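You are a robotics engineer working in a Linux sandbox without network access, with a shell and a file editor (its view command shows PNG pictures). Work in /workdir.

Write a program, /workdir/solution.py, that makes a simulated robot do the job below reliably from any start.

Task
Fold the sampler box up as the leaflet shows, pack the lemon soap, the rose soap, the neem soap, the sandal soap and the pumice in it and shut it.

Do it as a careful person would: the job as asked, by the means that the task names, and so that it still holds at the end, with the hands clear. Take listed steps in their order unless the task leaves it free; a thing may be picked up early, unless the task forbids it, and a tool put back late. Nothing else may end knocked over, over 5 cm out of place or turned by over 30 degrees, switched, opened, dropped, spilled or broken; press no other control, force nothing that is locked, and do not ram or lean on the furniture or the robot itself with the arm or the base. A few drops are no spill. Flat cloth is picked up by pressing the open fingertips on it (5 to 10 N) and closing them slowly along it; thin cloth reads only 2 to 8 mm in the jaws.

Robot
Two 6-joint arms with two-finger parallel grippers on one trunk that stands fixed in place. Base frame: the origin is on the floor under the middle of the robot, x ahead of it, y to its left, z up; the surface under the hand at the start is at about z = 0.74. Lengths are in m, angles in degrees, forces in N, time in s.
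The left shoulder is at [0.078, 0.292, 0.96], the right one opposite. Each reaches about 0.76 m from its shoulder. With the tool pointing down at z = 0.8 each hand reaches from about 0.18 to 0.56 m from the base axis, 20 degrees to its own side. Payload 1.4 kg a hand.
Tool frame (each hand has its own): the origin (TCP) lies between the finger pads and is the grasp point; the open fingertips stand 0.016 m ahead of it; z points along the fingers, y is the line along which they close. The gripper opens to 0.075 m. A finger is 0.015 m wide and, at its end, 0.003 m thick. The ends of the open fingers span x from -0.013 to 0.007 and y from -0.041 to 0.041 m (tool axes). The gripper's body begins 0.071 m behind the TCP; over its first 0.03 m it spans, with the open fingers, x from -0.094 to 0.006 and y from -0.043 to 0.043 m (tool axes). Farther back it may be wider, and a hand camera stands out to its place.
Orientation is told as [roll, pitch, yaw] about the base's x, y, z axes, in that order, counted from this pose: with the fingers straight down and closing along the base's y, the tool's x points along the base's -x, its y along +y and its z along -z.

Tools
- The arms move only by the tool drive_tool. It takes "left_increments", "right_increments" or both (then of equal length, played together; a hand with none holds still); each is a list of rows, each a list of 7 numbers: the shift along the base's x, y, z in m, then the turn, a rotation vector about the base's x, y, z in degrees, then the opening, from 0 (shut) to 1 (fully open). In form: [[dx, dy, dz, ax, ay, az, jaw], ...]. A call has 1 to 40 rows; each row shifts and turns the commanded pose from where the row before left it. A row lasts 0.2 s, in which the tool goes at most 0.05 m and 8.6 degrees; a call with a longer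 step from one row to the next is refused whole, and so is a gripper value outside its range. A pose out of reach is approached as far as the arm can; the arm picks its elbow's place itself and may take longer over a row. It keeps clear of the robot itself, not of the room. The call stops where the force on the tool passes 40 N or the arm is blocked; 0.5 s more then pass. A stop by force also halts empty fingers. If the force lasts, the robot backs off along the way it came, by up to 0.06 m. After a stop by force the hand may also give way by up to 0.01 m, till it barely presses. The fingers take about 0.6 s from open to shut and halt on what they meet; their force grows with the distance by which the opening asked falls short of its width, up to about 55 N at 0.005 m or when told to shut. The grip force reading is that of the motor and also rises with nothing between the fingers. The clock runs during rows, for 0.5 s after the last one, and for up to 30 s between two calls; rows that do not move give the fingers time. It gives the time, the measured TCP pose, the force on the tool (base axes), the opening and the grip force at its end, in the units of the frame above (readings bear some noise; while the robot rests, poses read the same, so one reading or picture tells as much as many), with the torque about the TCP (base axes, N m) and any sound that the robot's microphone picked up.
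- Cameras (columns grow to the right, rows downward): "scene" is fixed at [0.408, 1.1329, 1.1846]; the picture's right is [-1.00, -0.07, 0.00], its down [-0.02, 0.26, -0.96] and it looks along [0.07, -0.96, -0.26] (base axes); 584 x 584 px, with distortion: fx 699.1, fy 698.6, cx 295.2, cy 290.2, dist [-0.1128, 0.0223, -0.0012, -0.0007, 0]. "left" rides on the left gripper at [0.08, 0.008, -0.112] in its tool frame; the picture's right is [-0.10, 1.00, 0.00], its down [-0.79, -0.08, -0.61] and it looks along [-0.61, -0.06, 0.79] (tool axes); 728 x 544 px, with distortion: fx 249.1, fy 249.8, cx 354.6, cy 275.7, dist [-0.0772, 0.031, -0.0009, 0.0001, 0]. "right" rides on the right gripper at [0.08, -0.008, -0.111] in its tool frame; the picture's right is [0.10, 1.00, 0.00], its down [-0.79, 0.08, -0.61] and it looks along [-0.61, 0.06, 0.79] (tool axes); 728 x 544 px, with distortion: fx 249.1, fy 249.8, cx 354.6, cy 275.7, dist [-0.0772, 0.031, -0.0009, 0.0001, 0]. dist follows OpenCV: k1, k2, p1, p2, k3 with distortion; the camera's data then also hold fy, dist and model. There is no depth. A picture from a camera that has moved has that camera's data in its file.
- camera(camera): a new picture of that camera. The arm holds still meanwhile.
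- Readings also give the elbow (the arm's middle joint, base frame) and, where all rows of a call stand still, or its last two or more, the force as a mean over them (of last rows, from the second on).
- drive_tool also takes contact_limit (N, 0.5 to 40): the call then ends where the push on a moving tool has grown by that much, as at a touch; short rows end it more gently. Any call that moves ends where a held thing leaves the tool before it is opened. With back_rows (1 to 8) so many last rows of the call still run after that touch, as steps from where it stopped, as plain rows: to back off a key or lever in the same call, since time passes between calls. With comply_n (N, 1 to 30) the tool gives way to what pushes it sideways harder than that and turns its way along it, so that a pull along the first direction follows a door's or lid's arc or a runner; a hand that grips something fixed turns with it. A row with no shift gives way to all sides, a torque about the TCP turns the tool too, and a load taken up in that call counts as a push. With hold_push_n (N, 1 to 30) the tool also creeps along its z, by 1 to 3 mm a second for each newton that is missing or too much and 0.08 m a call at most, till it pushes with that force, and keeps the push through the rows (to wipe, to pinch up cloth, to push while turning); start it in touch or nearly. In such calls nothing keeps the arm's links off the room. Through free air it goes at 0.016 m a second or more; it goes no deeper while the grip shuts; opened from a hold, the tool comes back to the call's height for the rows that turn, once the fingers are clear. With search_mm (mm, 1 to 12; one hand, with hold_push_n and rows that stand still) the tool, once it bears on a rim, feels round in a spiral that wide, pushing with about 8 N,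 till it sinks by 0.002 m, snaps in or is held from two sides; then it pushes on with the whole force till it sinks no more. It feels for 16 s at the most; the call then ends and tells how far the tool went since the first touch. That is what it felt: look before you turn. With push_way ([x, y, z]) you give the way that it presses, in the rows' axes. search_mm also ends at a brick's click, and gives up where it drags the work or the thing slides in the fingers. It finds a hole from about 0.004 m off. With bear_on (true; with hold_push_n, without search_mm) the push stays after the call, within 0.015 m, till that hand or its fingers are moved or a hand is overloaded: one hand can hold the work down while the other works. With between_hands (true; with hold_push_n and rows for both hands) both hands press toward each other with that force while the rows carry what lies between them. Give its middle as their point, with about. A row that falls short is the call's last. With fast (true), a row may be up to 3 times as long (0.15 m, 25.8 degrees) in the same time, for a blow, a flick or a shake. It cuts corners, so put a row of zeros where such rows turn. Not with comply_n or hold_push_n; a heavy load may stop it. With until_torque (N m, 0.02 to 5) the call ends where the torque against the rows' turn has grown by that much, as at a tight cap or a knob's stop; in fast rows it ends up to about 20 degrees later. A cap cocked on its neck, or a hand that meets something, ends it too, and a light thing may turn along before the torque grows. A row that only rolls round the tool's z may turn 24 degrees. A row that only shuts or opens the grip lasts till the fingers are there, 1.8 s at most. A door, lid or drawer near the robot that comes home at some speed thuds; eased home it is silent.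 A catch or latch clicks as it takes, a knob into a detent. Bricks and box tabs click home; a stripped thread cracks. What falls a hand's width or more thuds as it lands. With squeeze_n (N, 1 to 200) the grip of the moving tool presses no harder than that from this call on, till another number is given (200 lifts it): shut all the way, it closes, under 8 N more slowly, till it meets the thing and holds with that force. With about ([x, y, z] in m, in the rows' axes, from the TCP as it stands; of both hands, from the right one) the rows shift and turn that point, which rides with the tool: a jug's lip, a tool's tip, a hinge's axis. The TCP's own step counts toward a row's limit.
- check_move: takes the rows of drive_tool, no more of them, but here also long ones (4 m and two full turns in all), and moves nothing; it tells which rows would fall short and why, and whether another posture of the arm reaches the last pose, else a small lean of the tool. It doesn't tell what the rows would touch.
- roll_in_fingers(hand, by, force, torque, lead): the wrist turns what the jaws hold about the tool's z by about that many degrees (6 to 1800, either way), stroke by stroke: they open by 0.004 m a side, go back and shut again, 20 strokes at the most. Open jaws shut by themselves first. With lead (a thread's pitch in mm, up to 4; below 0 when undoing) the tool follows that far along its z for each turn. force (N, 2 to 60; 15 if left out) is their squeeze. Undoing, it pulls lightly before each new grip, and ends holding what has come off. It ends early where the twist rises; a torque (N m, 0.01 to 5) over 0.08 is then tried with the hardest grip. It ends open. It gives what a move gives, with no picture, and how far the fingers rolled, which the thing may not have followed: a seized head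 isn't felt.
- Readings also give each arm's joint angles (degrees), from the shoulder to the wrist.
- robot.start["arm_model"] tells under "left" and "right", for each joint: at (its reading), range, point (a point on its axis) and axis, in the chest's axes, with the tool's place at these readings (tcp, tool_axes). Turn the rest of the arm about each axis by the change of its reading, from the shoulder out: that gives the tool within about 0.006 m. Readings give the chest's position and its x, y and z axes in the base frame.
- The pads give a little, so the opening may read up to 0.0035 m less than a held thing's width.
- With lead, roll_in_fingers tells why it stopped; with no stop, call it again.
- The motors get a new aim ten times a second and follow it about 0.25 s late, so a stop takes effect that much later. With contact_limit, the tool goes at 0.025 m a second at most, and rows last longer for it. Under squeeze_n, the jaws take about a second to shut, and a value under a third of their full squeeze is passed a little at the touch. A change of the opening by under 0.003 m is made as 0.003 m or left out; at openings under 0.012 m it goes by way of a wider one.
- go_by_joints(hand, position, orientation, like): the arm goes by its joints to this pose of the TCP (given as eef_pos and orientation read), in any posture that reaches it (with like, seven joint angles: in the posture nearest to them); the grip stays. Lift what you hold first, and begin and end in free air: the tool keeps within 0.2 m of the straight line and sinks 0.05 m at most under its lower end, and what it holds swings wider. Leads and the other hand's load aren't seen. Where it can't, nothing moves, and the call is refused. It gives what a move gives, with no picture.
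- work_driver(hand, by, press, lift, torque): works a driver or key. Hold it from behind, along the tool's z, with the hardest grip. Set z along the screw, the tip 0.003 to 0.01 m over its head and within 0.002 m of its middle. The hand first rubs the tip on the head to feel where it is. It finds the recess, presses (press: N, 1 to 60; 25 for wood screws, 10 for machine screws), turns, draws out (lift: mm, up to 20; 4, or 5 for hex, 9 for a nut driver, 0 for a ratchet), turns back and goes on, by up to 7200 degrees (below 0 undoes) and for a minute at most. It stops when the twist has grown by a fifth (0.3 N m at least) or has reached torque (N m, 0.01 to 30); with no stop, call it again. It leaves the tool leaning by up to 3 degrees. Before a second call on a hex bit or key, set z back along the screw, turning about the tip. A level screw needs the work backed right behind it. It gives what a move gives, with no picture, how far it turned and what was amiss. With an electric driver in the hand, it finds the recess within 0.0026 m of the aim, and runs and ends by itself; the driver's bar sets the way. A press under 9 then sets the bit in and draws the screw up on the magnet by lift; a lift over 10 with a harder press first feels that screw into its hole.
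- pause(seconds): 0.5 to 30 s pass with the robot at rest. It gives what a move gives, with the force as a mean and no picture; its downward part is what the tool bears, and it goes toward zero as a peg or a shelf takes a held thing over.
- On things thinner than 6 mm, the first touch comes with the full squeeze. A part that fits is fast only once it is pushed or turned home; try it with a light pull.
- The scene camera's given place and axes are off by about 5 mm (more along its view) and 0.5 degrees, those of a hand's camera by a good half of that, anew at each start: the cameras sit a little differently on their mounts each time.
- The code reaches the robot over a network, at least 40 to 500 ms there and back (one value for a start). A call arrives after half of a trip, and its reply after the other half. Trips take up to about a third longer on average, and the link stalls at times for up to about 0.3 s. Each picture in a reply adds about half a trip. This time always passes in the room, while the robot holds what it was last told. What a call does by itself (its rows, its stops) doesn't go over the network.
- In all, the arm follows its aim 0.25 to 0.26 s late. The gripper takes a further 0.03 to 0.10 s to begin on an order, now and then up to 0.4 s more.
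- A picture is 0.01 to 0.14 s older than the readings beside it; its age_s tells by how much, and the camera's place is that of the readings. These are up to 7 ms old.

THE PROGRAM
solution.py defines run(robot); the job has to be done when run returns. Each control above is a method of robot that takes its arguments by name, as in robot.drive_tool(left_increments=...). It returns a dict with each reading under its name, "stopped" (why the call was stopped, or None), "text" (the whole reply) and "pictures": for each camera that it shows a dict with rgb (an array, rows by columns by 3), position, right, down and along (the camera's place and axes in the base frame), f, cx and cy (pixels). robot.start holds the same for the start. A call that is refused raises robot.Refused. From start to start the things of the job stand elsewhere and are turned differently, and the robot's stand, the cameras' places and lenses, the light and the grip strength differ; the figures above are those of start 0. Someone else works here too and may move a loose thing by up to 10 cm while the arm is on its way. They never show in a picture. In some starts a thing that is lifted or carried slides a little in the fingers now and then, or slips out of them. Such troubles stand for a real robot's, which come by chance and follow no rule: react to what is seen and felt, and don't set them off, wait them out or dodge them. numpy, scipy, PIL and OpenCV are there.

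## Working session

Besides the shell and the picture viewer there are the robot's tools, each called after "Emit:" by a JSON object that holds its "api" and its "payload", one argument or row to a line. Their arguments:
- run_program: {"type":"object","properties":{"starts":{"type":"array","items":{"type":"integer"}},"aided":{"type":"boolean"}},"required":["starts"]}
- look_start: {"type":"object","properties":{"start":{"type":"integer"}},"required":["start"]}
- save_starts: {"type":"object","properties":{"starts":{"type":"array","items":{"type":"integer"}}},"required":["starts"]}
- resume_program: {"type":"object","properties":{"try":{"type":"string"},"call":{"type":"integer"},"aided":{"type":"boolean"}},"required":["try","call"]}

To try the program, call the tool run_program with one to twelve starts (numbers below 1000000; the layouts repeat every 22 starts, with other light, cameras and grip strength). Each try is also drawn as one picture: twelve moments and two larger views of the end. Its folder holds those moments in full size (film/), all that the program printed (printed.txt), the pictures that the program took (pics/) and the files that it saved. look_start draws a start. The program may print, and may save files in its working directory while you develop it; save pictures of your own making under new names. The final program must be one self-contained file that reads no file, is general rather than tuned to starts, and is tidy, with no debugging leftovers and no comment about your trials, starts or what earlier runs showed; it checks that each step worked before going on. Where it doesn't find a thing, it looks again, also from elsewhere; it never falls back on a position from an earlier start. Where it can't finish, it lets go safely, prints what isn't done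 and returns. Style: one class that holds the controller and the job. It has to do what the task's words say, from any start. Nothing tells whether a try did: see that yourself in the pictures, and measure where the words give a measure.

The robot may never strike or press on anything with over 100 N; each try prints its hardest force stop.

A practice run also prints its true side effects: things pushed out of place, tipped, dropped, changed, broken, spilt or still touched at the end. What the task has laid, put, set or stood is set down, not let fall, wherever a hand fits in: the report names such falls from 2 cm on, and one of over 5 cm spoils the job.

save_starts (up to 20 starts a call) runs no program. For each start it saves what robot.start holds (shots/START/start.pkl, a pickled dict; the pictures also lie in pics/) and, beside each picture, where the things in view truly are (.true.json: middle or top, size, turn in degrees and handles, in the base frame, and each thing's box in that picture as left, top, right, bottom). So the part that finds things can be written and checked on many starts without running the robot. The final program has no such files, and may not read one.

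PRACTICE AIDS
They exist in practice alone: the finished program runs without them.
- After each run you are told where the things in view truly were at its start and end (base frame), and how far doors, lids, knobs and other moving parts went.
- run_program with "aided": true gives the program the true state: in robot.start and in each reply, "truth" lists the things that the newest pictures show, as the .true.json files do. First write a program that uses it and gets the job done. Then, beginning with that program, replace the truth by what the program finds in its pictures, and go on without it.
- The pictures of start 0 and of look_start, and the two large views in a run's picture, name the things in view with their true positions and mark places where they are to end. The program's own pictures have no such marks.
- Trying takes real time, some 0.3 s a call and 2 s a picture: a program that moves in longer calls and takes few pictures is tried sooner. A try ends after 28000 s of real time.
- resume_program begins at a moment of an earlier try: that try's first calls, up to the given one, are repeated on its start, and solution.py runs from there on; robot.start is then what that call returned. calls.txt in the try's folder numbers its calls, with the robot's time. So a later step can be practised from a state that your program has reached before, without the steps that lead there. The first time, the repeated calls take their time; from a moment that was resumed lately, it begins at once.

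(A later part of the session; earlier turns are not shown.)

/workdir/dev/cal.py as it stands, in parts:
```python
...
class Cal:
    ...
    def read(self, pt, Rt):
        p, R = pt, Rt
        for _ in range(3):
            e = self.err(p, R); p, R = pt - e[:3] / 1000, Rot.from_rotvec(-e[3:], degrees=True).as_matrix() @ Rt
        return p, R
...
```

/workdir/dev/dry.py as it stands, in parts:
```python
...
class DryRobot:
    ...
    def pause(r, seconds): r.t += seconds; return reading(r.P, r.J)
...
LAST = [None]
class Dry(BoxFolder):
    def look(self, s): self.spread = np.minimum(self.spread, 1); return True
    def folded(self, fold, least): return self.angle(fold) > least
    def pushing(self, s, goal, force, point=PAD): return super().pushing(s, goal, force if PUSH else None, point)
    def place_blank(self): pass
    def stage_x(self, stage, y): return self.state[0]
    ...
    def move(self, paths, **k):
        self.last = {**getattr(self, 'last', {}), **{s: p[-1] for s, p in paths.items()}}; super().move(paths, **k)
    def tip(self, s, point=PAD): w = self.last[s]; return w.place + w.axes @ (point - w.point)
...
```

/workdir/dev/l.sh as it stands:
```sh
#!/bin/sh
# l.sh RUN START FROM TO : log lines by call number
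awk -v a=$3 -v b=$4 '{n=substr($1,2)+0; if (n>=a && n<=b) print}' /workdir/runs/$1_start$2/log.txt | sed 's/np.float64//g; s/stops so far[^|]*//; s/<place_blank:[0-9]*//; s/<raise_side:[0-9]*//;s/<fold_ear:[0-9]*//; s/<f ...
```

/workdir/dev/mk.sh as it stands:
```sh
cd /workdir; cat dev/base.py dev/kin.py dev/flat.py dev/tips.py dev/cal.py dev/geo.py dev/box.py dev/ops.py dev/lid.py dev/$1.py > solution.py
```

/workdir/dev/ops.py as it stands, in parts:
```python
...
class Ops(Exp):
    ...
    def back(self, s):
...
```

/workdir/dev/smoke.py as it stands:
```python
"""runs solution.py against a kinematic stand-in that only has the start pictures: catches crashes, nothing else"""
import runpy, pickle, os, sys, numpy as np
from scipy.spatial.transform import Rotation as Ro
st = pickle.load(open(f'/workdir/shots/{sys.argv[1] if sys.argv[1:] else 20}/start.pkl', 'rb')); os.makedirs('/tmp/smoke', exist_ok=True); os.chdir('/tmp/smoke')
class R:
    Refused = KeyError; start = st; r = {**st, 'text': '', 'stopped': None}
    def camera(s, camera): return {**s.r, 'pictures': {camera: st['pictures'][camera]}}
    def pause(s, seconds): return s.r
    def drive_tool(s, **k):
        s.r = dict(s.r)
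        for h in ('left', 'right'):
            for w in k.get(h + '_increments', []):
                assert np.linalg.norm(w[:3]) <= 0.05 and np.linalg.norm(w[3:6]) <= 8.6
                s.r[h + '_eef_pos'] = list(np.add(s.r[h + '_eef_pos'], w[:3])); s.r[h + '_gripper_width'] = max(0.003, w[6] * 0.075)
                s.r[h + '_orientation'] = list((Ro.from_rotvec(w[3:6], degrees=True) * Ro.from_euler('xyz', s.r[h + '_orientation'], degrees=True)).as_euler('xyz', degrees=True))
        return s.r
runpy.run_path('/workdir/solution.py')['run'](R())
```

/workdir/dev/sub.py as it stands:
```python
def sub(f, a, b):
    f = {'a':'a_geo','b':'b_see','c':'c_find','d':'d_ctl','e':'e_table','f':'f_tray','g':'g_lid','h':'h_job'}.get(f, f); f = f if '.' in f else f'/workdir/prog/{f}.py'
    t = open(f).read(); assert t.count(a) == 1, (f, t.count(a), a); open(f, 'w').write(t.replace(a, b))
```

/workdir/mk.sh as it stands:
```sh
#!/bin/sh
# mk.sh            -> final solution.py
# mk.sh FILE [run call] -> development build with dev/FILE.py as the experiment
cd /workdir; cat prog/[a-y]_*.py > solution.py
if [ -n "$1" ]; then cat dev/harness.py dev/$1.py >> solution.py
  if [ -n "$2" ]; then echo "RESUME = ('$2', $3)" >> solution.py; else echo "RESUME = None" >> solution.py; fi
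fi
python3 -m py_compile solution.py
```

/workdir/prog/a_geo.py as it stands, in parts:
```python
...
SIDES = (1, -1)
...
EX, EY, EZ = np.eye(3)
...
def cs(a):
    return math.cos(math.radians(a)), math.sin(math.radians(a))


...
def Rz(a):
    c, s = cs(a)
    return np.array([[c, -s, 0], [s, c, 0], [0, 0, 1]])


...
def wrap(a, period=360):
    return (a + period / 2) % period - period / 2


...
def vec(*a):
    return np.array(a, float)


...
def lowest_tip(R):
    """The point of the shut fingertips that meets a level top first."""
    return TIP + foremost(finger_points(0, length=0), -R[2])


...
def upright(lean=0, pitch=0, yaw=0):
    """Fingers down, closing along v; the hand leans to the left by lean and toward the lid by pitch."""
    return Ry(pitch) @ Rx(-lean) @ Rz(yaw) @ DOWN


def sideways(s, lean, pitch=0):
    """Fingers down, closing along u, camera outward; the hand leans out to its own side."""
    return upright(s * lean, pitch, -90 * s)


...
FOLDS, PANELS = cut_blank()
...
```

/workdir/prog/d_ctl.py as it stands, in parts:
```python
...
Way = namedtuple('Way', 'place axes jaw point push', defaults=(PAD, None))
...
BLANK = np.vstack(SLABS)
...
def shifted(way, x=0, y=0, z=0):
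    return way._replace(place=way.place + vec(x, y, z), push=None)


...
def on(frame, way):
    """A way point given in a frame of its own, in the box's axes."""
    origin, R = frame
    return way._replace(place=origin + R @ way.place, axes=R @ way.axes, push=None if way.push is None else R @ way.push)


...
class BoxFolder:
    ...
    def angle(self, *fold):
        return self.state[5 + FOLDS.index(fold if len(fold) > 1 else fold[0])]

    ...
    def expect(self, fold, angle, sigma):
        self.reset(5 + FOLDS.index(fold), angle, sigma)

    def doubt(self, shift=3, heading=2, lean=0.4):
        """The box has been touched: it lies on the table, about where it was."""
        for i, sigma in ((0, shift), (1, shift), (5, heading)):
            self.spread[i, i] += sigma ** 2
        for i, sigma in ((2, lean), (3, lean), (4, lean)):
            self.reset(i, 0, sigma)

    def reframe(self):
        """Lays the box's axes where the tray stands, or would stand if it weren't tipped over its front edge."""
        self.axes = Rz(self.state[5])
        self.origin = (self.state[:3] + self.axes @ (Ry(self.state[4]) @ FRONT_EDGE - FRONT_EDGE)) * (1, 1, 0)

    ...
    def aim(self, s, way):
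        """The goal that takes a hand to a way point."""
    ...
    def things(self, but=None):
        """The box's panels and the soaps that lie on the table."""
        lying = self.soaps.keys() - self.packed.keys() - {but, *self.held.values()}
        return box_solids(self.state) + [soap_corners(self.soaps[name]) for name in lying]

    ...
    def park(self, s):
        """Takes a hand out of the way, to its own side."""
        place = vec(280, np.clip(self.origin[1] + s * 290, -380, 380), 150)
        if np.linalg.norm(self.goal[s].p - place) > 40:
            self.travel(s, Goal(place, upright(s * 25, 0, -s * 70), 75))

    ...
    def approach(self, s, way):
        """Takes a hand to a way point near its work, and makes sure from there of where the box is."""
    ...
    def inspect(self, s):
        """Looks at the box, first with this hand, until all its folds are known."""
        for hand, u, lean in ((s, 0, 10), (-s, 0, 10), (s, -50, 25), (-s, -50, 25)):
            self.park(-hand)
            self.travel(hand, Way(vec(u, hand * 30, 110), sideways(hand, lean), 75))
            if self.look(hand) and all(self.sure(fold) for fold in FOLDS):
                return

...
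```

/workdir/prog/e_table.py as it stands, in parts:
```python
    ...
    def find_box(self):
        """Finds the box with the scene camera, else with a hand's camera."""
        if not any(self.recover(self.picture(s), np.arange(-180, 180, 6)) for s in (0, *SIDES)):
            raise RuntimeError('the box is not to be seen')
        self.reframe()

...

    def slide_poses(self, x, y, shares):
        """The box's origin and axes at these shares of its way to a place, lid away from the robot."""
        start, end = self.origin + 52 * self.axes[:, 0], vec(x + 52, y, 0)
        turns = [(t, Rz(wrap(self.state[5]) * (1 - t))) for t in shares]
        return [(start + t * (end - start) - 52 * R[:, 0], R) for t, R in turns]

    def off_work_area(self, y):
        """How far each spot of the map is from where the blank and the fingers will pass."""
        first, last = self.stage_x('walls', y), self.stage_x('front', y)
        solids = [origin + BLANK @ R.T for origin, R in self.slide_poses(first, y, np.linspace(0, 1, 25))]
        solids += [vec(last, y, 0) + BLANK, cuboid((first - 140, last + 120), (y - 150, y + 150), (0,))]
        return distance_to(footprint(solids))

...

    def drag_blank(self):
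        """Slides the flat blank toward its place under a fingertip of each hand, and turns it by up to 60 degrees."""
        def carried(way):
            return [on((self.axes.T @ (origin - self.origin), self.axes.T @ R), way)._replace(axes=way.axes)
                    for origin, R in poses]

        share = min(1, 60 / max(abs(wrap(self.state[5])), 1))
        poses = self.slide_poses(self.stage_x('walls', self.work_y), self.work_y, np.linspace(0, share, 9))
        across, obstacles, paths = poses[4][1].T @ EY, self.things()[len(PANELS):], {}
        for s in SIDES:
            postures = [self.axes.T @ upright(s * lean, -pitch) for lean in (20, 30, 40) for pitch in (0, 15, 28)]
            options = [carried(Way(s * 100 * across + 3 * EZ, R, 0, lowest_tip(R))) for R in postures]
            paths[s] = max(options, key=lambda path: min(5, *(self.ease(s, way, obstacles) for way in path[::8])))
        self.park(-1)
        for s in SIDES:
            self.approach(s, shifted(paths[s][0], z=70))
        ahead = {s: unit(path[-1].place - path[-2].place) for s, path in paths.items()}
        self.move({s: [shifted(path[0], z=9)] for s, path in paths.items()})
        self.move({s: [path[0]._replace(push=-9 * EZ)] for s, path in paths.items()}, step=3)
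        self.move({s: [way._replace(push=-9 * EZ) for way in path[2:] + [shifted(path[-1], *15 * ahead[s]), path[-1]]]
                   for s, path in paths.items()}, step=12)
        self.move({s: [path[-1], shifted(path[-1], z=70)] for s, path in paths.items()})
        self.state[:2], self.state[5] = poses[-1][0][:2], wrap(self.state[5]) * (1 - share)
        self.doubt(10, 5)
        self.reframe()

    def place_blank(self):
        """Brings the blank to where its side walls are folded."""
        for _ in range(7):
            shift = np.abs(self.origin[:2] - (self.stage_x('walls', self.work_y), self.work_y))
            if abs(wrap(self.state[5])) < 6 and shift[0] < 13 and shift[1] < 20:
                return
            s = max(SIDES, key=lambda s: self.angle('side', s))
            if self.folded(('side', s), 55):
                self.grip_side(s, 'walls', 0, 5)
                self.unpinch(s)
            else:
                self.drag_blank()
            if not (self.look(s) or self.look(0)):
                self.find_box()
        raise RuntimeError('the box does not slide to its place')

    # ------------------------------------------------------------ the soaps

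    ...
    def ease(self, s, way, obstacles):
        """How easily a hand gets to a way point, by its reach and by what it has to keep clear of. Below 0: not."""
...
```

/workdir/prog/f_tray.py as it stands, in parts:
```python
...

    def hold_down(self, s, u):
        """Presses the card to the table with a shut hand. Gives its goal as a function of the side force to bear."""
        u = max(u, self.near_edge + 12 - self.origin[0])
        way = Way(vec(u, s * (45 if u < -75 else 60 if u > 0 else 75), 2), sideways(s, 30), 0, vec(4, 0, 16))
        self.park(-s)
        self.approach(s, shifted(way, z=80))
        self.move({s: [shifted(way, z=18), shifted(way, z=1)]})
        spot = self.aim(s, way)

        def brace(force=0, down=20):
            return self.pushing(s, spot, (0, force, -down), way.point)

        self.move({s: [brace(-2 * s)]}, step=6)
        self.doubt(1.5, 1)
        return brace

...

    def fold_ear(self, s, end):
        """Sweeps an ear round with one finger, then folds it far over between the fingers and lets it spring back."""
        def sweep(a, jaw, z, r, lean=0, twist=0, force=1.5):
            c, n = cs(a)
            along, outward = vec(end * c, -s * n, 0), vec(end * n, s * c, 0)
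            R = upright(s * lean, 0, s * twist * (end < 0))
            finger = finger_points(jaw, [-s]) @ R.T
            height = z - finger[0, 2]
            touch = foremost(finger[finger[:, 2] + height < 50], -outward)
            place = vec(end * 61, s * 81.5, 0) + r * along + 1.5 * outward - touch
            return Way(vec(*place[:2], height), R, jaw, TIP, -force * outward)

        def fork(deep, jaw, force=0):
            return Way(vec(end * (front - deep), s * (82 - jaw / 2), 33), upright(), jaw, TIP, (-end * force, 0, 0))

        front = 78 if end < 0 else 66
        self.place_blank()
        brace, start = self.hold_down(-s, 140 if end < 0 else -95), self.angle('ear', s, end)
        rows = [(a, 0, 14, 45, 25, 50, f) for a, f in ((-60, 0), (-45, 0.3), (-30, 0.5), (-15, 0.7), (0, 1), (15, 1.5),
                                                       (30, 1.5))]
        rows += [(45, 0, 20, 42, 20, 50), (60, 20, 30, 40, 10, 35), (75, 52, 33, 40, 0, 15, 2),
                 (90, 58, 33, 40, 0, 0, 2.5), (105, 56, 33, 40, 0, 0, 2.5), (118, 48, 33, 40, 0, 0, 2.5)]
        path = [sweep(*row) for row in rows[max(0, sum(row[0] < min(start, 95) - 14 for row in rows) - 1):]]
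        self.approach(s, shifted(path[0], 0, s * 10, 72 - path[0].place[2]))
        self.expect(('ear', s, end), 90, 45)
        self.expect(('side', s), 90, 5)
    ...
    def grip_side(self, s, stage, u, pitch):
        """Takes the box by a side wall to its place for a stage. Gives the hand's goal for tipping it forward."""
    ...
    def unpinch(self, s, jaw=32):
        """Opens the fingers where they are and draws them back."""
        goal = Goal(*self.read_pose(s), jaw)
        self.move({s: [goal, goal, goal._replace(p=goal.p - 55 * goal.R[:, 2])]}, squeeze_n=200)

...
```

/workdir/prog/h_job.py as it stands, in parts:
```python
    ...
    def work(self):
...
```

```bash
cd /workdir && W=260 dev/l.sh 077 7 36 70
```

```text
#36 place_blank:12 LOOK right ok 163/172 s3 0.1s [361,-71,-6 e+3,+6,+0.7]
#37 park:4 l@-105,280,136 w74.7 F1,-0,0 [361,-71,-6] 
#38 approach:2 r@1,-65,85 w0.0 F-1,-0,-0 [361,-71,-6] 
#39 approach:4 LOOK right ok 249/251 s2 0.1s [361,-71,-6 e+4,+7,+0.8]
#40  r@0,-66,6 w0.0 F-1,1,1 [361,-71,-6] 
#41  r@-2,-68,3 w0.0 F-0,-3,20 [361,-71,-6] 
#42 approach:2 l@-0,143,37 w0.0 F1,-0,-1 [361,-71,-6] 
#43 approach:4 LOOK left ok 102/105 s0 0.1s [361,-71,-6 e+4,+7,+1.0]
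#43 TRY back 0 11
#44  l@0,139,7 w0.0 F-2,-0,0 [361,-71,-6] 
#45  l@0,128,1 w0.0 F-1,9,0 r@-3,-66,4 w0.0 F-2,-9,21 [361,-71,-6] 
#46  l@0,128,1 w0.0 F2,8,-0 [361,-71,-6] 
#47  l@0,128,3 w0.0 F1,8,-0 [361,-71,-6] sl2 
#48  l@0,128,4 w0.0 F0,8,-1 [361,-71,-6] sl4 
#49  l@0,128,7 w0.0 F-1,9,-0 [361,-71,-6] sl6 
#50  l@0,127,10 w0.0 F-0,7,-1 [361,-71,-6] sl8 
#50 RESULT back 0 11 [([125.8, 0.8], -0.0), ([125.9, 1.2], 0.1), ([125.9, 2.7], 2.0), ([125.8, 4.5], 3.7), ([125.4, 6.8], 6.5), ([124.8, 9.7], 8.3)]
#51  l@-1,143,34 w0.0 F-1,1,-1 r@-2,-69,3 w0.0 F-2,-4,25 [361,-71,-6] 
#52 approach:2 l@-0,143,36 w0.0 F-1,0,-0 [361,-71,-6] 
#53 approach:4 LOOK left ok 106/109 s7 0.1s [361,-71,-6 e+4,+8,+1.1]
#53 TRY back -8 11
#54  l@0,139,7 w0.0 F1,0,-0 [361,-71,-6] 
#55  l@-1,128,1 w0.0 F-0,8,3 r@-4,-66,3 w0.0 F-1,-8,24 [361,-70,-6] 
#56  l@-0,128,2 w0.0 F3,6,0 [361,-70,-6] 
#57  l@-1,128,3 w0.0 F2,6,-0 [361,-70,-6] 
#58  l@-1,128,5 w0.0 F2,7,-0 [361,-70,-6] sl4 
#59  l@-0,127,7 w0.0 F1,9,-2 [361,-70,-6] sl6 
#60  l@-0,127,10 w0.0 F2,5,-1 [361,-70,-6] sl8 
#60 RESULT back -8 11 [([125.8, 0.7], 0.1), ([125.7, 1.3], 0.1), ([125.7, 2.7], 1.4), ([125.2, 5.0], 3.9), ([124.7, 6.9], 5.8), ([124.8, 9.4], 8.0)]
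#61  l@-1,130,10 w0.0 F1,-0,-0 r@-4,-67,5 w0.0 F-1,-1,2 [362,-70,-6] !| stopped in row 4 (right hand): the force on the tool passed its limit at 40 N (the readings are from after the stop); the commanded pose is now the measured one
#61 ERR stopped in row 4 (right hand): the force on the tool passed its limit at 40 N (the readings are from after the stop); the commanded pose is now the measured one
#61 END [362,-70,-6 e+3,+7,+1.1]
```

```bash
cd /workdir && python3 - <<'E'
exec(open('dev/sub.py').read())
src=open('prog/f_tray.py').read()
a=src.index('    def hold_down'); b=src.index('    def fold_ear')
new='''    def hold_down(self, s, u, v, lean=30):
        """Presses the card to the table with a shut hand. Gives its goal as a function of the side force to bear."""
        way = Way(vec(max(u, self.near_edge + 12 - self.origin[0]), s * v, 2), sideways(s, lean), 0, vec(4, 0, 16))
        self.park(-s)
        self.approach(s, shifted(way, z=80))
        self.move({s: [shifted(way, z=18), shifted(way, z=2)]})
        spot = self.aim(s, way)

        def brace(force=0, down=15):
            return self.pushing(s, spot, (0, force, -down), way.point)

        self.move({s: [brace(-2 * s)]}, step=5)
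        self.doubt(1.5, 1)
        return brace

    def unhold(self, s, brace):
        goal = brace(down=0)
        self.move({s: [goal]}, step=6)
        self.move({s: [goal._replace(p=goal.p - 95 * goal.R[:, 2])]})
        self.doubt(4, 3)

    def raise_side(self, s):
        """Pries a side wall up by its edge, folds it far over and lets it spring back to upright."""
        def at(v, z, lean=0, inward=0, up=0):
            return Way(vec(0, s * v, z), upright(s * lean), 0, vec(-2, -s * 2.5, 16), (0, -s * inward, up))

        def edge(a, lean, inward=0, up=0, below=0, r=49):
            c, n = cs(a)
            return at(81.5 + r * c + 1.5 * n, 1.5 + r * n - 1.5 * c - below, lean, inward, up)

        def face(a, force=0):
            return edge(a, 20, force * cs(a)[1], force * cs(a)[0], r=38)

        self.place_blank()
        brace, start = self.hold_down(-s, HU, HV), self.angle('side', s)
        self.approach(s, at(141, 35 + 49 * cs(start)[1]))
        self.expect(('side', s), 90, 32)
        for end in SIDES:
            self.expect(('ear', s, end), -15, 14)
        if start < 6:
            self.move({s: [at(136, 20), at(136, 5)]})
            self.move({s: [at(134, -1), at(130.5, -1, 0, 3, -2), at(130.5, -1, 0, 12, -2)],
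                       -s: [brace(), brace(), brace(8 * s)]}, step=3)
            self.move({s: [edge(a, -a / 2.5, 12, 2 - a / 14) for a in (8, 15, 22, 28)]}, step=3)
            slipped = s * self.tip(s)[1] < 114
            self.move({s: [edge(28, -8, 3), at(138, 16), at(138, 16, 10)], -s: [brace()]}, step=6)
            if slipped:
                raise RuntimeError('the finger slid off the edge')
        self.move({s: [at(138, 1.5 + 30 * cs(max(0, start - 8))[1], 10)]}, step=10)
        if start < 40:
            lift = [edge(7, 10, 3, 0, 5)] + [edge(a, 10, 8, 1, 5) for a in (10, 20, 30, 40)]
            self.move({s: lift[max(0, int(start / 10) - 1):], -s: [brace(), brace(6 * s)]}, step=4)
        over = [(50, 10, 6, 0, 5), (60, 10, 5, 0, 6), (75, 10, 4, 0, 8), (85, 15, 4, 0, 11)]
        over = [edge(*row) for row in over if row[0] > start - 12] + [face(a, 4) for a in (100, 112, 124, 136)]
        self.move({s: over, -s: [brace(3 * s)]}, step=6)
        self.move({s: [face(a, 8) for a in (144, 152, 161)]}, step=3)
        self.pause(8)
        self.move({s: [face(a) for a in (140, 120, 100, 80, 60)] + [at(115, 75, 10)]}, step=15)
        self.unhold(-s, brace)
        self.inspect(s)

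'''
src=src[:a]+new+src[b:]
src=src.replace("self.hold_down(-s, 140 if end < 0 else -95)","self.hold_down(-s, *((140, 60) if end < 0 else (-95, 45)))")
open('prog/f_tray.py','w').write(src)
E
cat dev/off.py | head -12 | cut -c1-200
cat > /tmp/d1.py <<'E'
import sys; sys.argv=sys.argv[:1]
src=open('/workdir/dev/dry.py').read(); exec(src)
for HU,HV in ((0,42),(0,70),(-30,42),(-45,42),(-95,45),(40,42)):
  for y in (-75,0,75):
    R = LAST[0] = DryRobot(); B = R.B = Dry(R); B.state[[0, 1, 5]] = 360, y, 0; B.reframe(); B.near_edge=200; B.work_y=y; B.far=1 if y<0 else -1
    for s in SIDES: B.raise_side(s)
    S=R.stats['raise_side']; print(HU,HV,y,'  '.join(f'{k} {v:.0f}@{w}' for k,(v,w) in S.items()))
E
sh mk.sh; python3 /tmp/d1.py
```

```text
"""offline helpers for the real program"""
import pickle, glob, json, time, os, sys, copy
exec(''.join(open(f).read() for f in sorted(glob.glob('/workdir/prog/[a-y]_*.py'))))
np.set_printoptions(precision=1, suppress=True, linewidth=220)
TN = {'front wall': 'front', 'wall top': 'top', 'inner wall': 'inner', 'back wall': 'back', 'lid': 'lid', 'lid flap': 'flap'}
for _s in SIDES: TN.update({f'{HAND[_s]} side': ('side', _s), f'{HAND[_s]} front ear': ('ear', _s, -1), f'{HAND[_s]} back ear': ('ear', _s, 1), f'{HAND[_s]} lid wing': ('wing', _s)})
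AB = ['', 'F', 'T', 'I', 'B', 'L', 'P', 'sl', 'fl', 'bl', 'wl', 'sr', 'fr', 'br', 'wr']
def rundir(n, start='*'): return sorted(glob.glob('/workdir/runs/*'))[-1] if n == 'last' else glob.glob(f'/workdir/runs/{int(n):03d}_start{start}')[0]
def png_for(d, meta):
    for f in glob.glob(d + '/pics/*.json'):
        j = json.load(open(f))
        if np.allclose(j.get('position', 9), meta['position'], atol=2e-4) and abs(j.get('age_s', 0) - meta.get('age_s', 0)) < 1e-6: return f[:-5] + '.png'
0 42 -75 reach 19@13tlJ4  beam 60@13tl  low 56@13r  box 30@13tl  arms 30@34:body/f
0 42 0 reach 18@13tlJ4  beam 60@13tl  low 56@13l  box 30@13tl  arms 30@34:body/f
0 42 75 reach 17@13tlJ4  beam 60@13tl  low 56@13r  box 30@13tl  arms 30@34:body/f
0 70 -75 reach 19@13tlJ4  beam 60@13tl  low 56@13r  box 30@13tl  arms 57@34:body/f
0 70 0 reach 18@13tlJ4  beam 60@13tl  low 56@13l  box 30@13tl  arms 57@34:body/f
0 70 75 reach 17@13tlJ4  beam 60@13tl  low 56@13r  box 30@13tl  arms 57@34:body/f
-30 42 -75 reach 19@13tlJ4  beam 60@13tl  low 56@13r  box 30@13tl  arms 30@34:body/f
-30 42 0 reach 18@13tlJ4  beam 60@13tl  low 56@13l  box 30@13tl  arms 30@34:body/f
-30 42 75 reach 17@13tlJ4  beam 60@13tl  low 56@13r  box 30@13tl  arms 30@34:body/f
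-45 42 -75 reach 19@13tlJ4  beam 60@13tl  low 56@13r  box 30@13tl  arms 32@34:body/f
-45 42 0 reach 18@13tlJ4  beam 60@13tl  low 56@13l  box 30@13tl  arms 32@34:body/f
-45 42 75 reach 17@13tlJ4  beam 60@13tl  low 56@13r  box 30@13tl  arms 32@34:body/f
-95 45 -75 reach 19@13tlJ4  beam 60@13tl  low 56@13l  box 30@13tl  arms 55@34:body/body
-95 45 0 reach 18@13tlJ4  beam 60@13tl  low 56@13l  box 30@13tl  arms 55@34:body/body
-95 45 75 reach 17@13tlJ4  beam 60@13tl  low 56@13r  box 30@13tl  arms 55@34:body/body
40 42 -75 reach 19@13tlJ4  beam 60@13tl  low 56@13r  box 30@13tl  arms 30@34:body/f
40 42 0 reach 18@13tlJ4  beam 60@13tl  low 56@13r  box 30@13tl  arms 29@22:J5/J5
40 42 75 reach 17@13tlJ4  beam 60@13tl  low 56@13r  box 30@13tl  arms 30@34:body/f
```

```bash
cd /workdir && X='approach:2\|park\|approach:4\|drag_blank:17' dev/l.sh 076 2 27 100 | cut -c1-150
```

```text
#27 survey:12 LOOK scene ok 138/138 s0 0.1s [464,-68,174 e-1,+4,-0.3]
#27 MAP near 163 left 254 y -75.0 [358, 378, 368] ['rose soap', 'sandal soap', 'pumice'] 5
#27 ===== make room [464,-68,174 e-1,+4,-0.3]
#28 pick:4<shift_soap:9 r@50,253,66 w74.9 F1,0,0 [464,-68,174] 
#29 pick:5<shift_soap:9 SPOT rose soap box 105/106 m0.91 [ 389. -307.] 58 h18 true [ 388. -307.    9.] 58  [464,-68,174 e-1,+4,-0.3]
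#30 pick:11<shift_soap:9 r@49,252,27 w49.7 F1,0,-0 [464,-68,174] 
#31 pick:12<shift_soap:9 r@47,252,4 w49.7 F1,-0,-0 [464,-68,174] 
#32 pick:13<shift_soap:9 r@47,252,4 w33.5 F0,0,-1 [464,-68,174] 
#33 pick:17<shift_soap:9 r@48,252,35 w33.5 F-2,-0,-0 [464,-68,174] 
#34 put:4<shift_soap:10 r@32,290,36 w33.5 F1,-1,-1 [464,-68,174] 
#35 put:6<shift_soap:10 r@33,290,16 w33.5 F-1,0,0 [464,-68,174] 
#36 put:7<shift_soap:10 r@32,290,4 w33.5 F0,1,2 [464,-68,174] 
#37 put:9<shift_soap:10 r@33,290,78 w74.6 F-0,0,1 [464,-68,174] 
#38 put:10<shift_soap:10 SPOT rose soap box 130/132 m0.91 [ 400. -346.] 0 h18 true [ 401. -348.    9.] 0  [464,-68,174 e-2,+3,-0.3]
#38 ===== make room [464,-68,174 e-2,+3,-0.3]
#39 pick:4<shift_soap:9 r@156,201,62 w74.6 F0,0,1 [464,-68,174] 
#40 pick:5<shift_soap:9 SPOT sandal soap box 104/104 m0.91 [ 287. -240.] 72 h18 true [ 287. -242.    9.] 72  [464,-68,174 e-1,+3,-0.3]
#41 pick:11<shift_soap:9 r@156,199,25 w49.9 F-0,0,1 [464,-68,174] 
#42 pick:12<shift_soap:9 r@156,195,4 w49.9 F-0,1,1 [464,-68,174] 
#43 pick:13<shift_soap:9 r@156,195,4 w33.5 F0,-1,0 [464,-68,174] 
#44 pick:17<shift_soap:9 r@155,196,35 w33.5 F-0,-0,-2 [464,-68,174] 
#45 put:4<shift_soap:10 r@153,277,36 w33.5 F-1,-1,-2 [464,-68,174] 
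#46 put:6<shift_soap:10 r@154,278,15 w33.5 F-0,-0,-0 [464,-68,174] 
#47 put:7<shift_soap:10 r@152,277,4 w33.5 F-0,1,-0 [464,-68,174] 
#48 put:9<shift_soap:10 r@153,276,78 w74.9 F0,-0,-0 [464,-68,174] 
#49 put:10<shift_soap:10 SPOT sandal soap box 118/118 m0.90 [ 280. -321.] 90 h18 true [ 281. -323.    9.] -90  [464,-68,174 e-2,+4,-0.3]
#49 ===== make room [464,-68,174 e-2,+4,-0.3]
#51 pick:4<shift_soap:9 l@108,-228,64 w74.9 F1,-0,-0 [464,-68,174] 
#52 pick:5<shift_soap:9 SPOT pumice box 72/87 m0.91 [383. 177.] 57 h18 true [385. 175.   9.] 57  [464,-68,174 e-2,+4,-0.3]
#53 pick:11<shift_soap:9 l@107,-227,27 w50.4 F1,-0,1 [464,-68,174] 
#54 pick:12<shift_soap:9 l@105,-231,5 w50.4 F-0,-0,0 [464,-68,174] 
#55 pick:13<shift_soap:9 l@107,-231,4 w33.5 F0,0,1 [464,-68,174] 
#56 pick:17<shift_soap:9 l@106,-230,35 w33.5 F-0,-0,-1 [464,-68,174] 
#57 put:4<shift_soap:10 l@113,-267,36 w33.5 F2,0,1 [464,-68,174] 
#58 put:6<shift_soap:10 l@113,-266,15 w33.5 F-0,0,0 [464,-68,174] 
#59 put:7<shift_soap:10 l@113,-267,4 w33.5 F-1,0,4 [464,-68,174] 
#60 put:9<shift_soap:10 l@113,-266,77 w74.6 F-0,0,-1 [464,-68,174] 
#61 put:10<shift_soap:10 SPOT pumice box 132/132 m0.90 [382. 212.] -1 h18 true [383. 209.   9.] 0  [464,-68,174 e-2,+4,-0.3]
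#61 ===== fold the left side up [464,-68,174 e-2,+4,-0.3]
#67 drag_blank:18 l@62,-86,2 w0.0 F0,-3,10 r@-59,84,1 w0.0 F1,-0,8 [464,-68,174] 
#68 drag_blank:19 l@-1,-52,2 w0.0 F-1,-3,12 r@50,144,1 w0.0 F-1,1,10 [439,-110,131] 
#69 drag_blank:21 l@-15,-42,74 w0.0 F2,-1,-0 r@66,141,73 w0.0 F-0,-0,-1 [438,-110,130] 
#70 place_blank:12 LOOK right ok 233/237 s15 0.1s [438,-110,130 e-1,+5,+0.6]
#77 drag_blank:18 l@102,-21,2 w0.0 F2,-0,7 r@-102,21,1 w0.0 F0,1,7 [438,-110,130] 
#78 drag_blank:19 l@74,-44,2 w0.0 F2,-1,11 r@-39,120,1 w0.0 F-5,-2,11 [412,-124,99] 
#79 drag_blank:21 l@55,-50,72 w0.0 F1,1,-1 r@-15,140,72 w0.0 F0,-1,-1 [410,-125,98] 
#80 place_blank:12 LOOK right ok 226/229 s37 0.1s [410,-125,98 e-0,+2,-0.3]
#87 drag_blank:18 l@98,38,2 w0.0 F1,-1,9 r@-97,-39,1 w0.0 F-1,-2,7 [410,-125,98] 
#88 drag_blank:19 l@115,-4,2 w0.0 F3,0,12 r@-66,77,1 w0.0 F-3,-3,9 [381,-111,64] 
#89 drag_blank:21 l@103,-21,73 w0.0 F0,0,-1 r@-58,102,75 w0.0 F-0,0,-1 [382,-114,63] 
#90 place_blank:12 LOOK right ok 199/203 s5 0.2s [382,-114,63 e-1,+2,-0.3]
#97 drag_blank:18 l@59,88,1 w0.0 F2,2,9 r@-58,-87,1 w0.0 F-1,-0,7 [382,-114,63] 
#98 drag_blank:19 l@124,46,2 w0.0 F3,1,12 r@-74,21,2 w0.0 F-0,-4,9 [368,-83,22] 
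#99 drag_blank:21 l@120,30,71 w0.0 F-1,-2,-1 r@-80,41,74 w0.0 F-1,0,0 [368,-85,21] 
#100 place_blank:12 LOOK right ok 175/177 s1 0.2s [368,-85,21 e-2,+3,-0.8]
```

```bash
cd /workdir && python3 - <<'E'
exec(open('dev/sub.py').read())
sub('f',"brace, start = self.hold_down(-s, HU, HV), self.angle('side', s)","brace, start = self.hold_down(-s, 0, 70 if self.angle('side', -s) < 40 else 38), self.angle('side', s)")
src=open('prog/e_table.py').read()
a=src.index('    def slide_poses'); b=src.index('    def off_work_area')
src=src[:a]+'''    def slid(self, x, y, shifted_by, turned_by):
        """The box's origin and axes at these shares of its shift and its turn to a place, lid away from the robot."""
        start, R = self.origin + 52 * self.axes[:, 0], Rz(wrap(self.state[5]) * (1 - turned_by))
        return start + shifted_by * (vec(x + 52, y, 0) - start) - 52 * R[:, 0], R

'''+src[b:]
src=src.replace("solids = [origin + BLANK @ R.T for origin, R in self.slide_poses(first, y, np.linspace(0, 1, 25))]","solids = [origin + BLANK @ R.T for origin, R in (self.slid(first, y, t, t) for t in np.linspace(0, 1, 25))]")
a=src.index('    def drag_blank'); b=src.index('    # ------------------------------------------------------------ the soaps')
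src=src[:a]+'''    def drag_blank(self):
        """Slides the flat blank toward its place under a fingertip of each hand, and turns it by up to 55 degrees."""
        def carried(way):
            return [on((self.axes.T @ (origin - self.origin), self.axes.T @ R), way)._replace(axes=way.axes)
                    for origin, R in poses]

        place, heading = (self.stage_x('walls', self.work_y), self.work_y), wrap(self.state[5])
        share = min(1, 55 / max(abs(heading), 1))
        stroke = share * math.hypot(np.linalg.norm(self.slid(*place, 1, 0)[0] - self.origin), 3 * heading)
        # The blank trails the soft wrists, so they go too far and come back.
        poses = [self.slid(*place, t * (1 + 18 / stroke), t * (1 + 48 / stroke)) for t in np.linspace(0, share, 9)]
        poses.append(self.slid(*place, share, share))
        across, obstacles, paths = poses[4][1].T @ EY, self.things()[len(PANELS):], {}
        for s in SIDES:
            postures = [self.axes.T @ upright(s * lean, -pitch) for lean in (20, 30, 40) for pitch in (0, 15, 28)]
            options = [carried(Way(s * 100 * across + 3 * EZ, R, 0, lowest_tip(R))) for R in postures]
            paths[s] = max(options, key=lambda path: min(5, *(self.ease(s, way, obstacles) for way in path[::8])))
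        self.park(-1)
        for s in SIDES:
            self.approach(s, shifted(paths[s][0], z=70))
        self.move({s: [shifted(path[0], z=9)] for s, path in paths.items()})
        self.move({s: [path[0]._replace(push=-9 * EZ)] for s, path in paths.items()}, step=3)
        self.move({s: [way._replace(push=-9 * EZ) for way in path[1:]] for s, path in paths.items()}, step=12)
        self.move({s: [path[-1], shifted(path[-1], z=70)] for s, path in paths.items()})
        self.state[:2], self.state[5] = poses[-1][0][:2], heading * (1 - share)
        self.doubt(10, 5)
        self.reframe()

    def place_blank(self):
        """Brings the blank to where its side walls are folded."""
        for _ in range(8):
            s = max(SIDES, key=lambda s: self.angle('side', s))
            off = np.r_[self.origin[:2] - (self.stage_x('walls', self.work_y), self.work_y), wrap(self.state[5])]
            if (np.abs(off) < ((10, 15, 5) if self.folded(('side', s), 55) else (15, 22, 9))).all():
                return
            if self.folded(('side', s), 55):
                self.grip_side(s, 'walls', 0, 5)
                self.unpinch(s)
            else:
                self.drag_blank()
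            if not (self.look(s) or self.look(0)):
                self.find_box()
        raise RuntimeError('the box does not slide to its place')

'''+src[b:]
open('prog/e_table.py','w').write(src)
E
grep -n slide_poses prog/*.py dev/*.py /tmp/m3.py; cat > dev/x2.py <<'E'
def experiment(D):
    D.work()
experiment.tries = 2
experiment.stop = 'crease the front'
E
sh mk.sh x2 && python3 dev/smoke.py >/dev/null 2>&1; grep -c EXC /tmp/smoke/log.txt; python3 dev/dry.py 360,-70,0,tray
```

```text
0
['360', '-70', '0', 'tray'] robot 232 s, cpu 2 s
  raise_side         arms 26@34:f/body
  fold_ear           arms 40@33:J5/cam
```

Emit:
{"api": "run_program", "payload": {
  "starts": [7,10,21,0],
  "aided": true
}}

```text
start 7: the program ran to its end; ended at 160 s after 78 calls; force stops 0; side effects: none; picture: runs/078_start7/film.png
truly, at the start (base frame, m): sampler box middle [0.395, -0.022, 0.741], turned -103.0 degrees; lemon soap middle [0.366, 0.201, 0.749], turned -100.0 degrees; sampler box inside top [0.397, -0.022, 0.743], turned -103.0 degrees; rose soap middle [0.594, -0.285, 0.749], turned -19.0 degrees; neem soap middle [0.275, 0.199, 0.749], turned -76.0 degrees; sandal soap middle [0.308, -0.264, 0.749], turned -116.0 degrees; pumice middle [0.59, 0.183, 0.749], turned -101.0 degrees; sampler box right front ear middle [0.283, -0.104, 0.741], turned to -0.0 degrees (shut 90.0, open 0.0); sampler box right side middle [0.371, -0.125, 0.741], turned to -0.0 degrees (shut 90.0, open 0.0); sampler box left front ear middle [0.332, 0.102, 0.741], turned to -0.0 degrees (shut 90.0, open 0.0); sampler box front wall middle [0.308, -0.001, 0.741], turned to -0.0 degrees (shut 90.0, open 0.0); sampler box left side middle [0.42, 0.082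, 0.741], turned to -0.0 degrees (shut 90.0, open 0.0); sampler box wall top middle [0.281, 0.005, 0.741], turned to -0.0 degrees (shut 90.0, open 0.0); sampler box inner wall middle [0.254, 0.012, 0.741], turned to 0.0 degrees (shut 90.0, open 0.0); sampler box right back ear middle [0.457, -0.145, 0.741], turned to 0.0 degrees (shut 90.0, open 0.0); sampler box back wall middle [0.482, -0.042, 0.741], turned to -0.0 degrees (shut 90.0, open 0.0)
truly, at the end (base frame, m): sampler box middle [0.359, -0.087, 0.742], turned -93.0 degrees; lemon soap middle [0.366, 0.201, 0.749], turned -100.0 degrees; sampler box inside top [0.361, -0.087, 0.743], turned -93.0 degrees; rose soap middle [0.594, -0.285, 0.749], turned -19.0 degrees; neem soap middle [0.275, 0.199, 0.749], turned -76.0 degrees; sandal soap middle [0.308, -0.264, 0.749], turned -116.0 degrees; pumice middle [0.59, 0.183, 0.749], turned -101.0 degrees; red tray middle [0.352, -0.53, 0.754], turned -90.0 degrees; sampler box left front ear middle [0.274, 0.023, 0.742], turned to 1.0 degrees (shut 90.0, open 0.0); sampler box right front ear middle [0.264, -0.189, 0.742], turned to -0.0 degrees (shut 90.0, open 0.0); sampler box right side middle [0.355, -0.193, 0.742], turned to 1.0 degrees (shut 90.0, open 0.0); sampler box left side middle [0.364, 0.019, 0.742], turned to 1.0 degrees (shut 90.0, open 0.0); sampler box right back ear middle [0.443, -0.197, 0.742], turned to 0.0 degrees (shut 90.0, open 0.0); bristle head middle [0.515, -0.475, 0.758], turned -90.0 degrees; sampler box left back ear middle [0.453, 0.014, 0.742], turned to 0.0 degrees (shut 90.0, open 0.0); sampler box front wall middle [0.27, -0.083, 0.742], turned to 0.0 degrees (shut 90.0, open 0.0)
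truly, parts that move: sampler box right front ear turns from 90 (shut) to 0 (open) degrees: -0 at the start, -0 to -0 on the way, -0 at the end; sampler box right side turns from 90 (shut) to 0 (open) degrees: -0 at the start, -0 to 3.6 on the way, 1 at the end; sampler box left front ear turns from 90 (shut) to 0 (open) degrees: -0 at the start, -0 to 1.2 on the way, 1 at the end; sampler box front wall turns from 90 (shut) to 0 (open) degrees: -0 at the start, -0 to 0.6 on the way, 0 at the end; sampler box left side turns from 90 (shut) to 0 (open) degrees: -0 at the start, -0 to 12.6 on the way, 1 at the end; sampler box wall top turns from 90 (shut) to 0 (open) degrees: -0 at the start, -0 to -0 on the way, -0 at the end; sampler box inner wall turns from 90 (shut) to 0 (open) degrees: 0 at the start, 0 to 0 on the way, -0 at the end; sampler box right back ear turns from 90 (shut) to 0 (open) degrees: 0 at the start, 0 to 0 on the way, 0 at the end
Trouble while trying to fold the left side up: the finger slid off the edge
Not done: I could not fold the left side up, nor what comes after that.

start 10: the program ran to its end; ended at 160 s after 83 calls; force stops 1, the hardest at 40 N; side effects: none; picture: runs/078_start10/film.png
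truly, at the start (base frame, m): sampler box middle [0.379, 0.016, 0.741], turned -103.0 degrees; lemon soap middle [0.287, 0.25, 0.749], turned 61.0 degrees; sampler box inside top [0.381, 0.015, 0.743], turned -103.0 degrees; rose soap middle [0.273, -0.173, 0.749], turned -158.0 degrees; neem soap middle [0.361, 0.209, 0.749], turned -17.0 degrees; sandal soap middle [0.453, -0.177, 0.749], turned 165.0 degrees; pumice middle [0.465, 0.211, 0.749], turned -132.0 degrees; sampler box right side middle [0.356, -0.088, 0.741], turned to -0.0 degrees (shut 90.0, open 0.0); sampler box right front ear middle [0.268, -0.068, 0.741], turned to -0.0 degrees (shut 90.0, open 0.0); sampler box left front ear middle [0.314, 0.139, 0.741], turned to -0.0 degrees (shut 90.0, open 0.0); sampler box left side middle [0.402, 0.119, 0.741], turned to -0.0 degrees (shut 90.0, open 0.0); sampler box right back ear middle [0.442, -0.107, 0.741], turned to 0.0 degrees (shut 90.0, open 0.0); sampler box front wall middle [0.292, 0.035, 0.741], turned to -0.0 degrees (shut 90.0, open 0.0); sampler box wall top middle [0.265, 0.041, 0.741], turned to -0.0 degrees (shut 90.0, open 0.0); sampler box inner wall middle [0.238, 0.047, 0.741], turned to -0.0 degrees (shut 90.0, open 0.0); sampler box back wall middle [0.466, -0.004, 0.741], turned to -0.0 degrees (shut 90.0, open 0.0)
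truly, at the end (base frame, m): sampler box middle [0.369, 0.017, 0.742], turned -93.0 degrees; lemon soap middle [0.287, 0.25, 0.749], turned 61.0 degrees; sampler box inside top [0.37, 0.017, 0.743], turned -93.0 degrees; rose soap middle [0.273, -0.173, 0.749], turned -158.0 degrees; neem soap middle [0.361, 0.209, 0.749], turned -17.0 degrees; sandal soap middle [0.453, -0.177, 0.749], turned 165.0 degrees; pumice middle [0.465, 0.211, 0.749], turned -132.0 degrees; red tray middle [0.352, -0.43, 0.754], turned -90.0 degrees; sampler box left front ear middle [0.285, 0.128, 0.742], turned to 0.5 degrees (shut 90.0, open 0.0); sampler box right front ear middle [0.272, -0.083, 0.742], turned to 0.0 degrees (shut 90.0, open 0.0); sampler box left side middle [0.375, 0.123, 0.742], turned to 0.6 degrees (shut 90.0, open 0.0); sampler box right side middle [0.362, -0.089, 0.742], turned to 1.0 degrees (shut 90.0, open 0.0); bristle head middle [0.515, -0.375, 0.758], turned -90.0 degrees; sampler box right back ear middle [0.451, -0.094, 0.742], turned to 0.0 degrees (shut 90.0, open 0.0); sampler box left back ear middle [0.464, 0.118, 0.742], turned to 0.2 degrees (shut 90.0, open 0.0); sampler box front wall middle [0.28, 0.023, 0.742], turned to 0.2 degrees (shut 90.0, open 0.0)
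truly, parts that move: sampler box right side turns from 90 (shut) to 0 (open) degrees: -0 at the start, -0 to 4.5 on the way, 1 at the end; sampler box right front ear turns from 90 (shut) to 0 (open) degrees: -0 at the start, -0 to -0 on the way, 0 at the end; sampler box left front ear turns from 90 (shut) to 0 (open) degrees: -0 at the start, -0 to 1.3 on the way, 0.5 at the end; sampler box left side turns from 90 (shut) to 0 (open) degrees: -0 at the start, -0 to 14.3 on the way, 0.6 at the end; sampler box right back ear turns from 90 (shut) to 0 (open) degrees: 0 at the start, 0 to 0 on the way, 0 at the end; sampler box front wall turns from 90 (shut) to 0 (open) degrees: -0 at the start, -0 to 0.7 on the way, 0.2 at the end; sampler box wall top turns from 90 (shut) to 0 (open) degrees: -0 at the start, -0.1 to -0 on the way, -0.1 at the end; sampler box inner wall turns from 90 (shut) to 0 (open) degrees: -0 at the start, -0.1 to -0 on the way, -0.1 at the end
Trouble while trying to fold the left side up: stopped in row 6 (right hand): the force on the tool passed its limit at 40 N (the readings are from after the stop); the commanded pose is now the measured one
Not done: I could not fold the left side up, nor what comes after that.

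start 21: the program ran to its end; ended at 251 s after 125 calls; force stops 0; side effects: none; picture: runs/078_start21/film.png
truly, at the start (base frame, m): sampler box middle [0.466, -0.124, 0.741], turned -121.0 degrees; lemon soap middle [0.419, 0.082, 0.749], turned 40.0 degrees; sampler box inside top [0.467, -0.125, 0.743], turned -121.0 degrees; rose soap middle [0.522, -0.41, 0.749], turned 44.0 degrees; neem soap middle [0.542, 0.071, 0.749], turned 70.0 degrees; sandal soap middle [0.424, -0.34, 0.749], turned -32.0 degrees; pumice middle [0.62, 0.054, 0.749], turned 37.0 degrees; sampler box right side middle [0.411, -0.215, 0.741], turned to -0.0 degrees (shut 90.0, open 0.0); sampler box right front ear middle [0.334, -0.168, 0.741], turned to -0.0 degrees (shut 90.0, open 0.0); sampler box inner wall middle [0.342, -0.049, 0.741], turned to -0.0 degrees (shut 90.0, open 0.0); sampler box right back ear middle [0.487, -0.261, 0.741], turned to 0.0 degrees (shut 90.0, open 0.0); sampler box left front ear middle [0.443, 0.014, 0.741], turned to -0.0 degrees (shut 90.0, open 0.0); sampler box wall top middle [0.366, -0.063, 0.741], turned to -0.0 degrees (shut 90.0, open 0.0); sampler box front wall middle [0.389, -0.078, 0.741], turned to -0.0 degrees (shut 90.0, open 0.0); sampler box back wall middle [0.542, -0.17, 0.741], turned to -0.0 degrees (shut 90.0, open 0.0); sampler box right lid wing middle [0.567, -0.297, 0.741], turned to 0.0 degrees (shut 90.0, open 0.0)
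truly, at the end (base frame, m): sampler box middle [0.391, -0.034, 0.742], turned -92.0 degrees; lemon soap middle [0.422, 0.157, 0.749], turned 0.0 degrees; sampler box inside top [0.393, -0.034, 0.743], turned -92.0 degrees; rose soap middle [0.522, -0.41, 0.749], turned 44.0 degrees; neem soap middle [0.499, 0.161, 0.749], turned 90.0 degrees; sandal soap middle [0.424, -0.34, 0.749], turned -32.0 degrees; pumice middle [0.351, 0.152, 0.749], turned 59.0 degrees; sampler box left front ear middle [0.304, 0.075, 0.742], turned to 0.0 degrees (shut 90.0, open 0.0); sampler box right front ear middle [0.297, -0.137, 0.742], turned to 0.0 degrees (shut 90.0, open 0.0); sampler box right side middle [0.388, -0.14, 0.742], turned to 0.8 degrees (shut 90.0, open 0.0); sampler box left side middle [0.395, 0.072, 0.741], turned to -0.0 degrees (shut 90.0, open 0.0); sampler box right back ear middle [0.477, -0.143, 0.742], turned to 0.2 degrees (shut 90.0, open 0.0); sampler box left back ear middle [0.483, 0.069, 0.742], turned to 0.1 degrees (shut 90.0, open 0.0); sampler box wall top middle [0.274, -0.03, 0.742], turned to -0.1 degrees (shut 90.0, open 0.0); sampler box inner wall middle [0.247, -0.029, 0.742], turned to -0.0 degrees (shut 90.0, open 0.0); sampler box front wall middle [0.302, -0.031, 0.742], turned to 0.3 degrees (shut 90.0, open 0.0)
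truly, parts that move: sampler box right side turns from 90 (shut) to 0 (open) degrees: -0 at the start, -0 to 3.8 on the way, 0.8 at the end; sampler box right front ear turns from 90 (shut) to 0 (open) degrees: -0 at the start, -0 to -0 on the way, 0 at the end; sampler box inner wall turns from 90 (shut) to 0 (open) degrees: -0 at the start, -0 to -0 on the way, -0 at the end; sampler box right back ear turns from 90 (shut) to 0 (open) degrees: 0 at the start, 0 to 0.2 on the way, 0.2 at the end; sampler box left front ear turns from 90 (shut) to 0 (open) degrees: -0 at the start, -0 to -0 on the way, 0 at the end; sampler box wall top turns from 90 (shut) to 0 (open) degrees: -0 at the start, -0.1 to -0 on the way, -0.1 at the end; sampler box front wall turns from 90 (shut) to 0 (open) degrees: -0 at the start, -0 to 0.6 on the way, 0.3 at the end; sampler box back wall turns from 90 (shut) to 0 (open) degrees: -0 at the start, -0 to 1.2 on the way, 0.1 at the end
Not done: I could not fold the left side up, nor what comes after that.

start 0: the program ran to its end; ended at 141 s after 69 calls; force stops 2, the hardest at 40 N; side effects: none; picture: runs/078_start0/film.png
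truly, at the start (base frame, m): sampler box middle [0.43, -0.001, 0.741], turned -89.0 degrees; lemon soap middle [0.334, 0.197, 0.749], turned 147.0 degrees; sampler box inside top [0.432, -0.001, 0.743], turned -89.0 degrees; rose soap middle [0.461, -0.211, 0.749], turned -100.0 degrees; neem soap middle [0.627, 0.235, 0.749], turned 140.0 degrees; sandal soap middle [0.368, -0.192, 0.749], turned -151.0 degrees; pumice middle [0.493, 0.192, 0.749], turned -55.0 degrees; sampler box right front ear middle [0.341, -0.108, 0.741], turned to -0.0 degrees (shut 90.0, open 0.0); sampler box wall top middle [0.313, -0.002, 0.741], turned to -0.0 degrees (shut 90.0, open 0.0); sampler box front wall middle [0.341, -0.002, 0.741], turned to -0.0 degrees (shut 90.0, open 0.0); sampler box inner wall middle [0.285, -0.002, 0.741], turned to -0.0 degrees (shut 90.0, open 0.0); sampler box right side middle [0.431, -0.107, 0.741], turned to -0.0 degrees (shut 90.0, open 0.0); sampler box right back ear middle [0.52, -0.106, 0.741], turned to 0.0 degrees (shut 90.0, open 0.0); sampler box left front ear middle [0.339, 0.104, 0.741], turned to -0.0 degrees (shut 90.0, open 0.0); sampler box back wall middle [0.519, 0.0, 0.741], turned to -0.0 degrees (shut 90.0, open 0.0); sampler box left side middle [0.429, 0.105, 0.741], turned to -0.0 degrees (shut 90.0, open 0.0)
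truly, at the end (base frame, m): sampler box middle [0.38, -0.001, 0.742], turned -90.0 degrees; lemon soap middle [0.334, 0.197, 0.749], turned 147.0 degrees; sampler box inside top [0.382, -0.001, 0.743], turned -90.0 degrees; rose soap middle [0.461, -0.211, 0.749], turned -100.0 degrees; neem soap middle [0.627, 0.235, 0.749], turned 140.0 degrees; sandal soap middle [0.368, -0.192, 0.749], turned -151.0 degrees; pumice middle [0.493, 0.192, 0.749], turned -55.0 degrees; sampler box right front ear middle [0.29, -0.107, 0.742], turned to 0.0 degrees (shut 90.0, open 0.0); sampler box left front ear middle [0.29, 0.105, 0.742], turned to 0.7 degrees (shut 90.0, open 0.0); red tray middle [0.402, -0.43, 0.754], turned -90.0 degrees; sampler box right side middle [0.38, -0.107, 0.742], turned to 0.9 degrees (shut 90.0, open 0.0); sampler box left side middle [0.38, 0.105, 0.742], turned to 0.4 degrees (shut 90.0, open 0.0); sampler box right back ear middle [0.469, -0.107, 0.742], turned to 0.1 degrees (shut 90.0, open 0.0); sampler box left back ear middle [0.469, 0.105, 0.742], turned to 0.5 degrees (shut 90.0, open 0.0); sampler box wall top middle [0.263, -0.001, 0.742], turned to -0.1 degrees (shut 90.0, open 0.0); sampler box front wall middle [0.291, -0.001, 0.742], turned to 0.2 degrees (shut 90.0, open 0.0)
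truly, parts that move: sampler box right front ear turns from 90 (shut) to 0 (open) degrees: -0 at the start, -0 to -0 on the way, 0 at the end; sampler box wall top turns from 90 (shut) to 0 (open) degrees: -0 at the start, -0.1 to -0 on the way, -0.1 at the end; sampler box front wall turns from 90 (shut) to 0 (open) degrees: -0 at the start, -0 to 0.5 on the way, 0.2 at the end; sampler box inner wall turns from 90 (shut) to 0 (open) degrees: -0 at the start, -0 to -0 on the way, -0 at the end; sampler box right side turns from 90 (shut) to 0 (open) degrees: -0 at the start, -0 to 3.6 on the way, 0.9 at the end; sampler box right back ear turns from 90 (shut) to 0 (open) degrees: 0 at the start, 0 to 0.1 on the way, 0.1 at the end; sampler box left front ear turns from 90 (shut) to 0 (open) degrees: -0 at the start, -0 to 1.1 on the way, 0.7 at the end; sampler box back wall turns from 90 (shut) to 0 (open) degrees: -0 at the start, -0 to 1.1 on the way, 0.1 at the end
Trouble while trying to fold the left side up: stopped in row 7 (right hand): the force on the tool passed its limit at 40 N (the readings are from after the stop); the commanded pose is now the measured one
Trouble while trying to fold the left side up: stopped in row 8 (right hand): the force on the tool passed its limit at 40 N (the readings are from after the stop); the commanded pose is now the measured one
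Not done: I could not fold the left side up, nor what comes after that.
```

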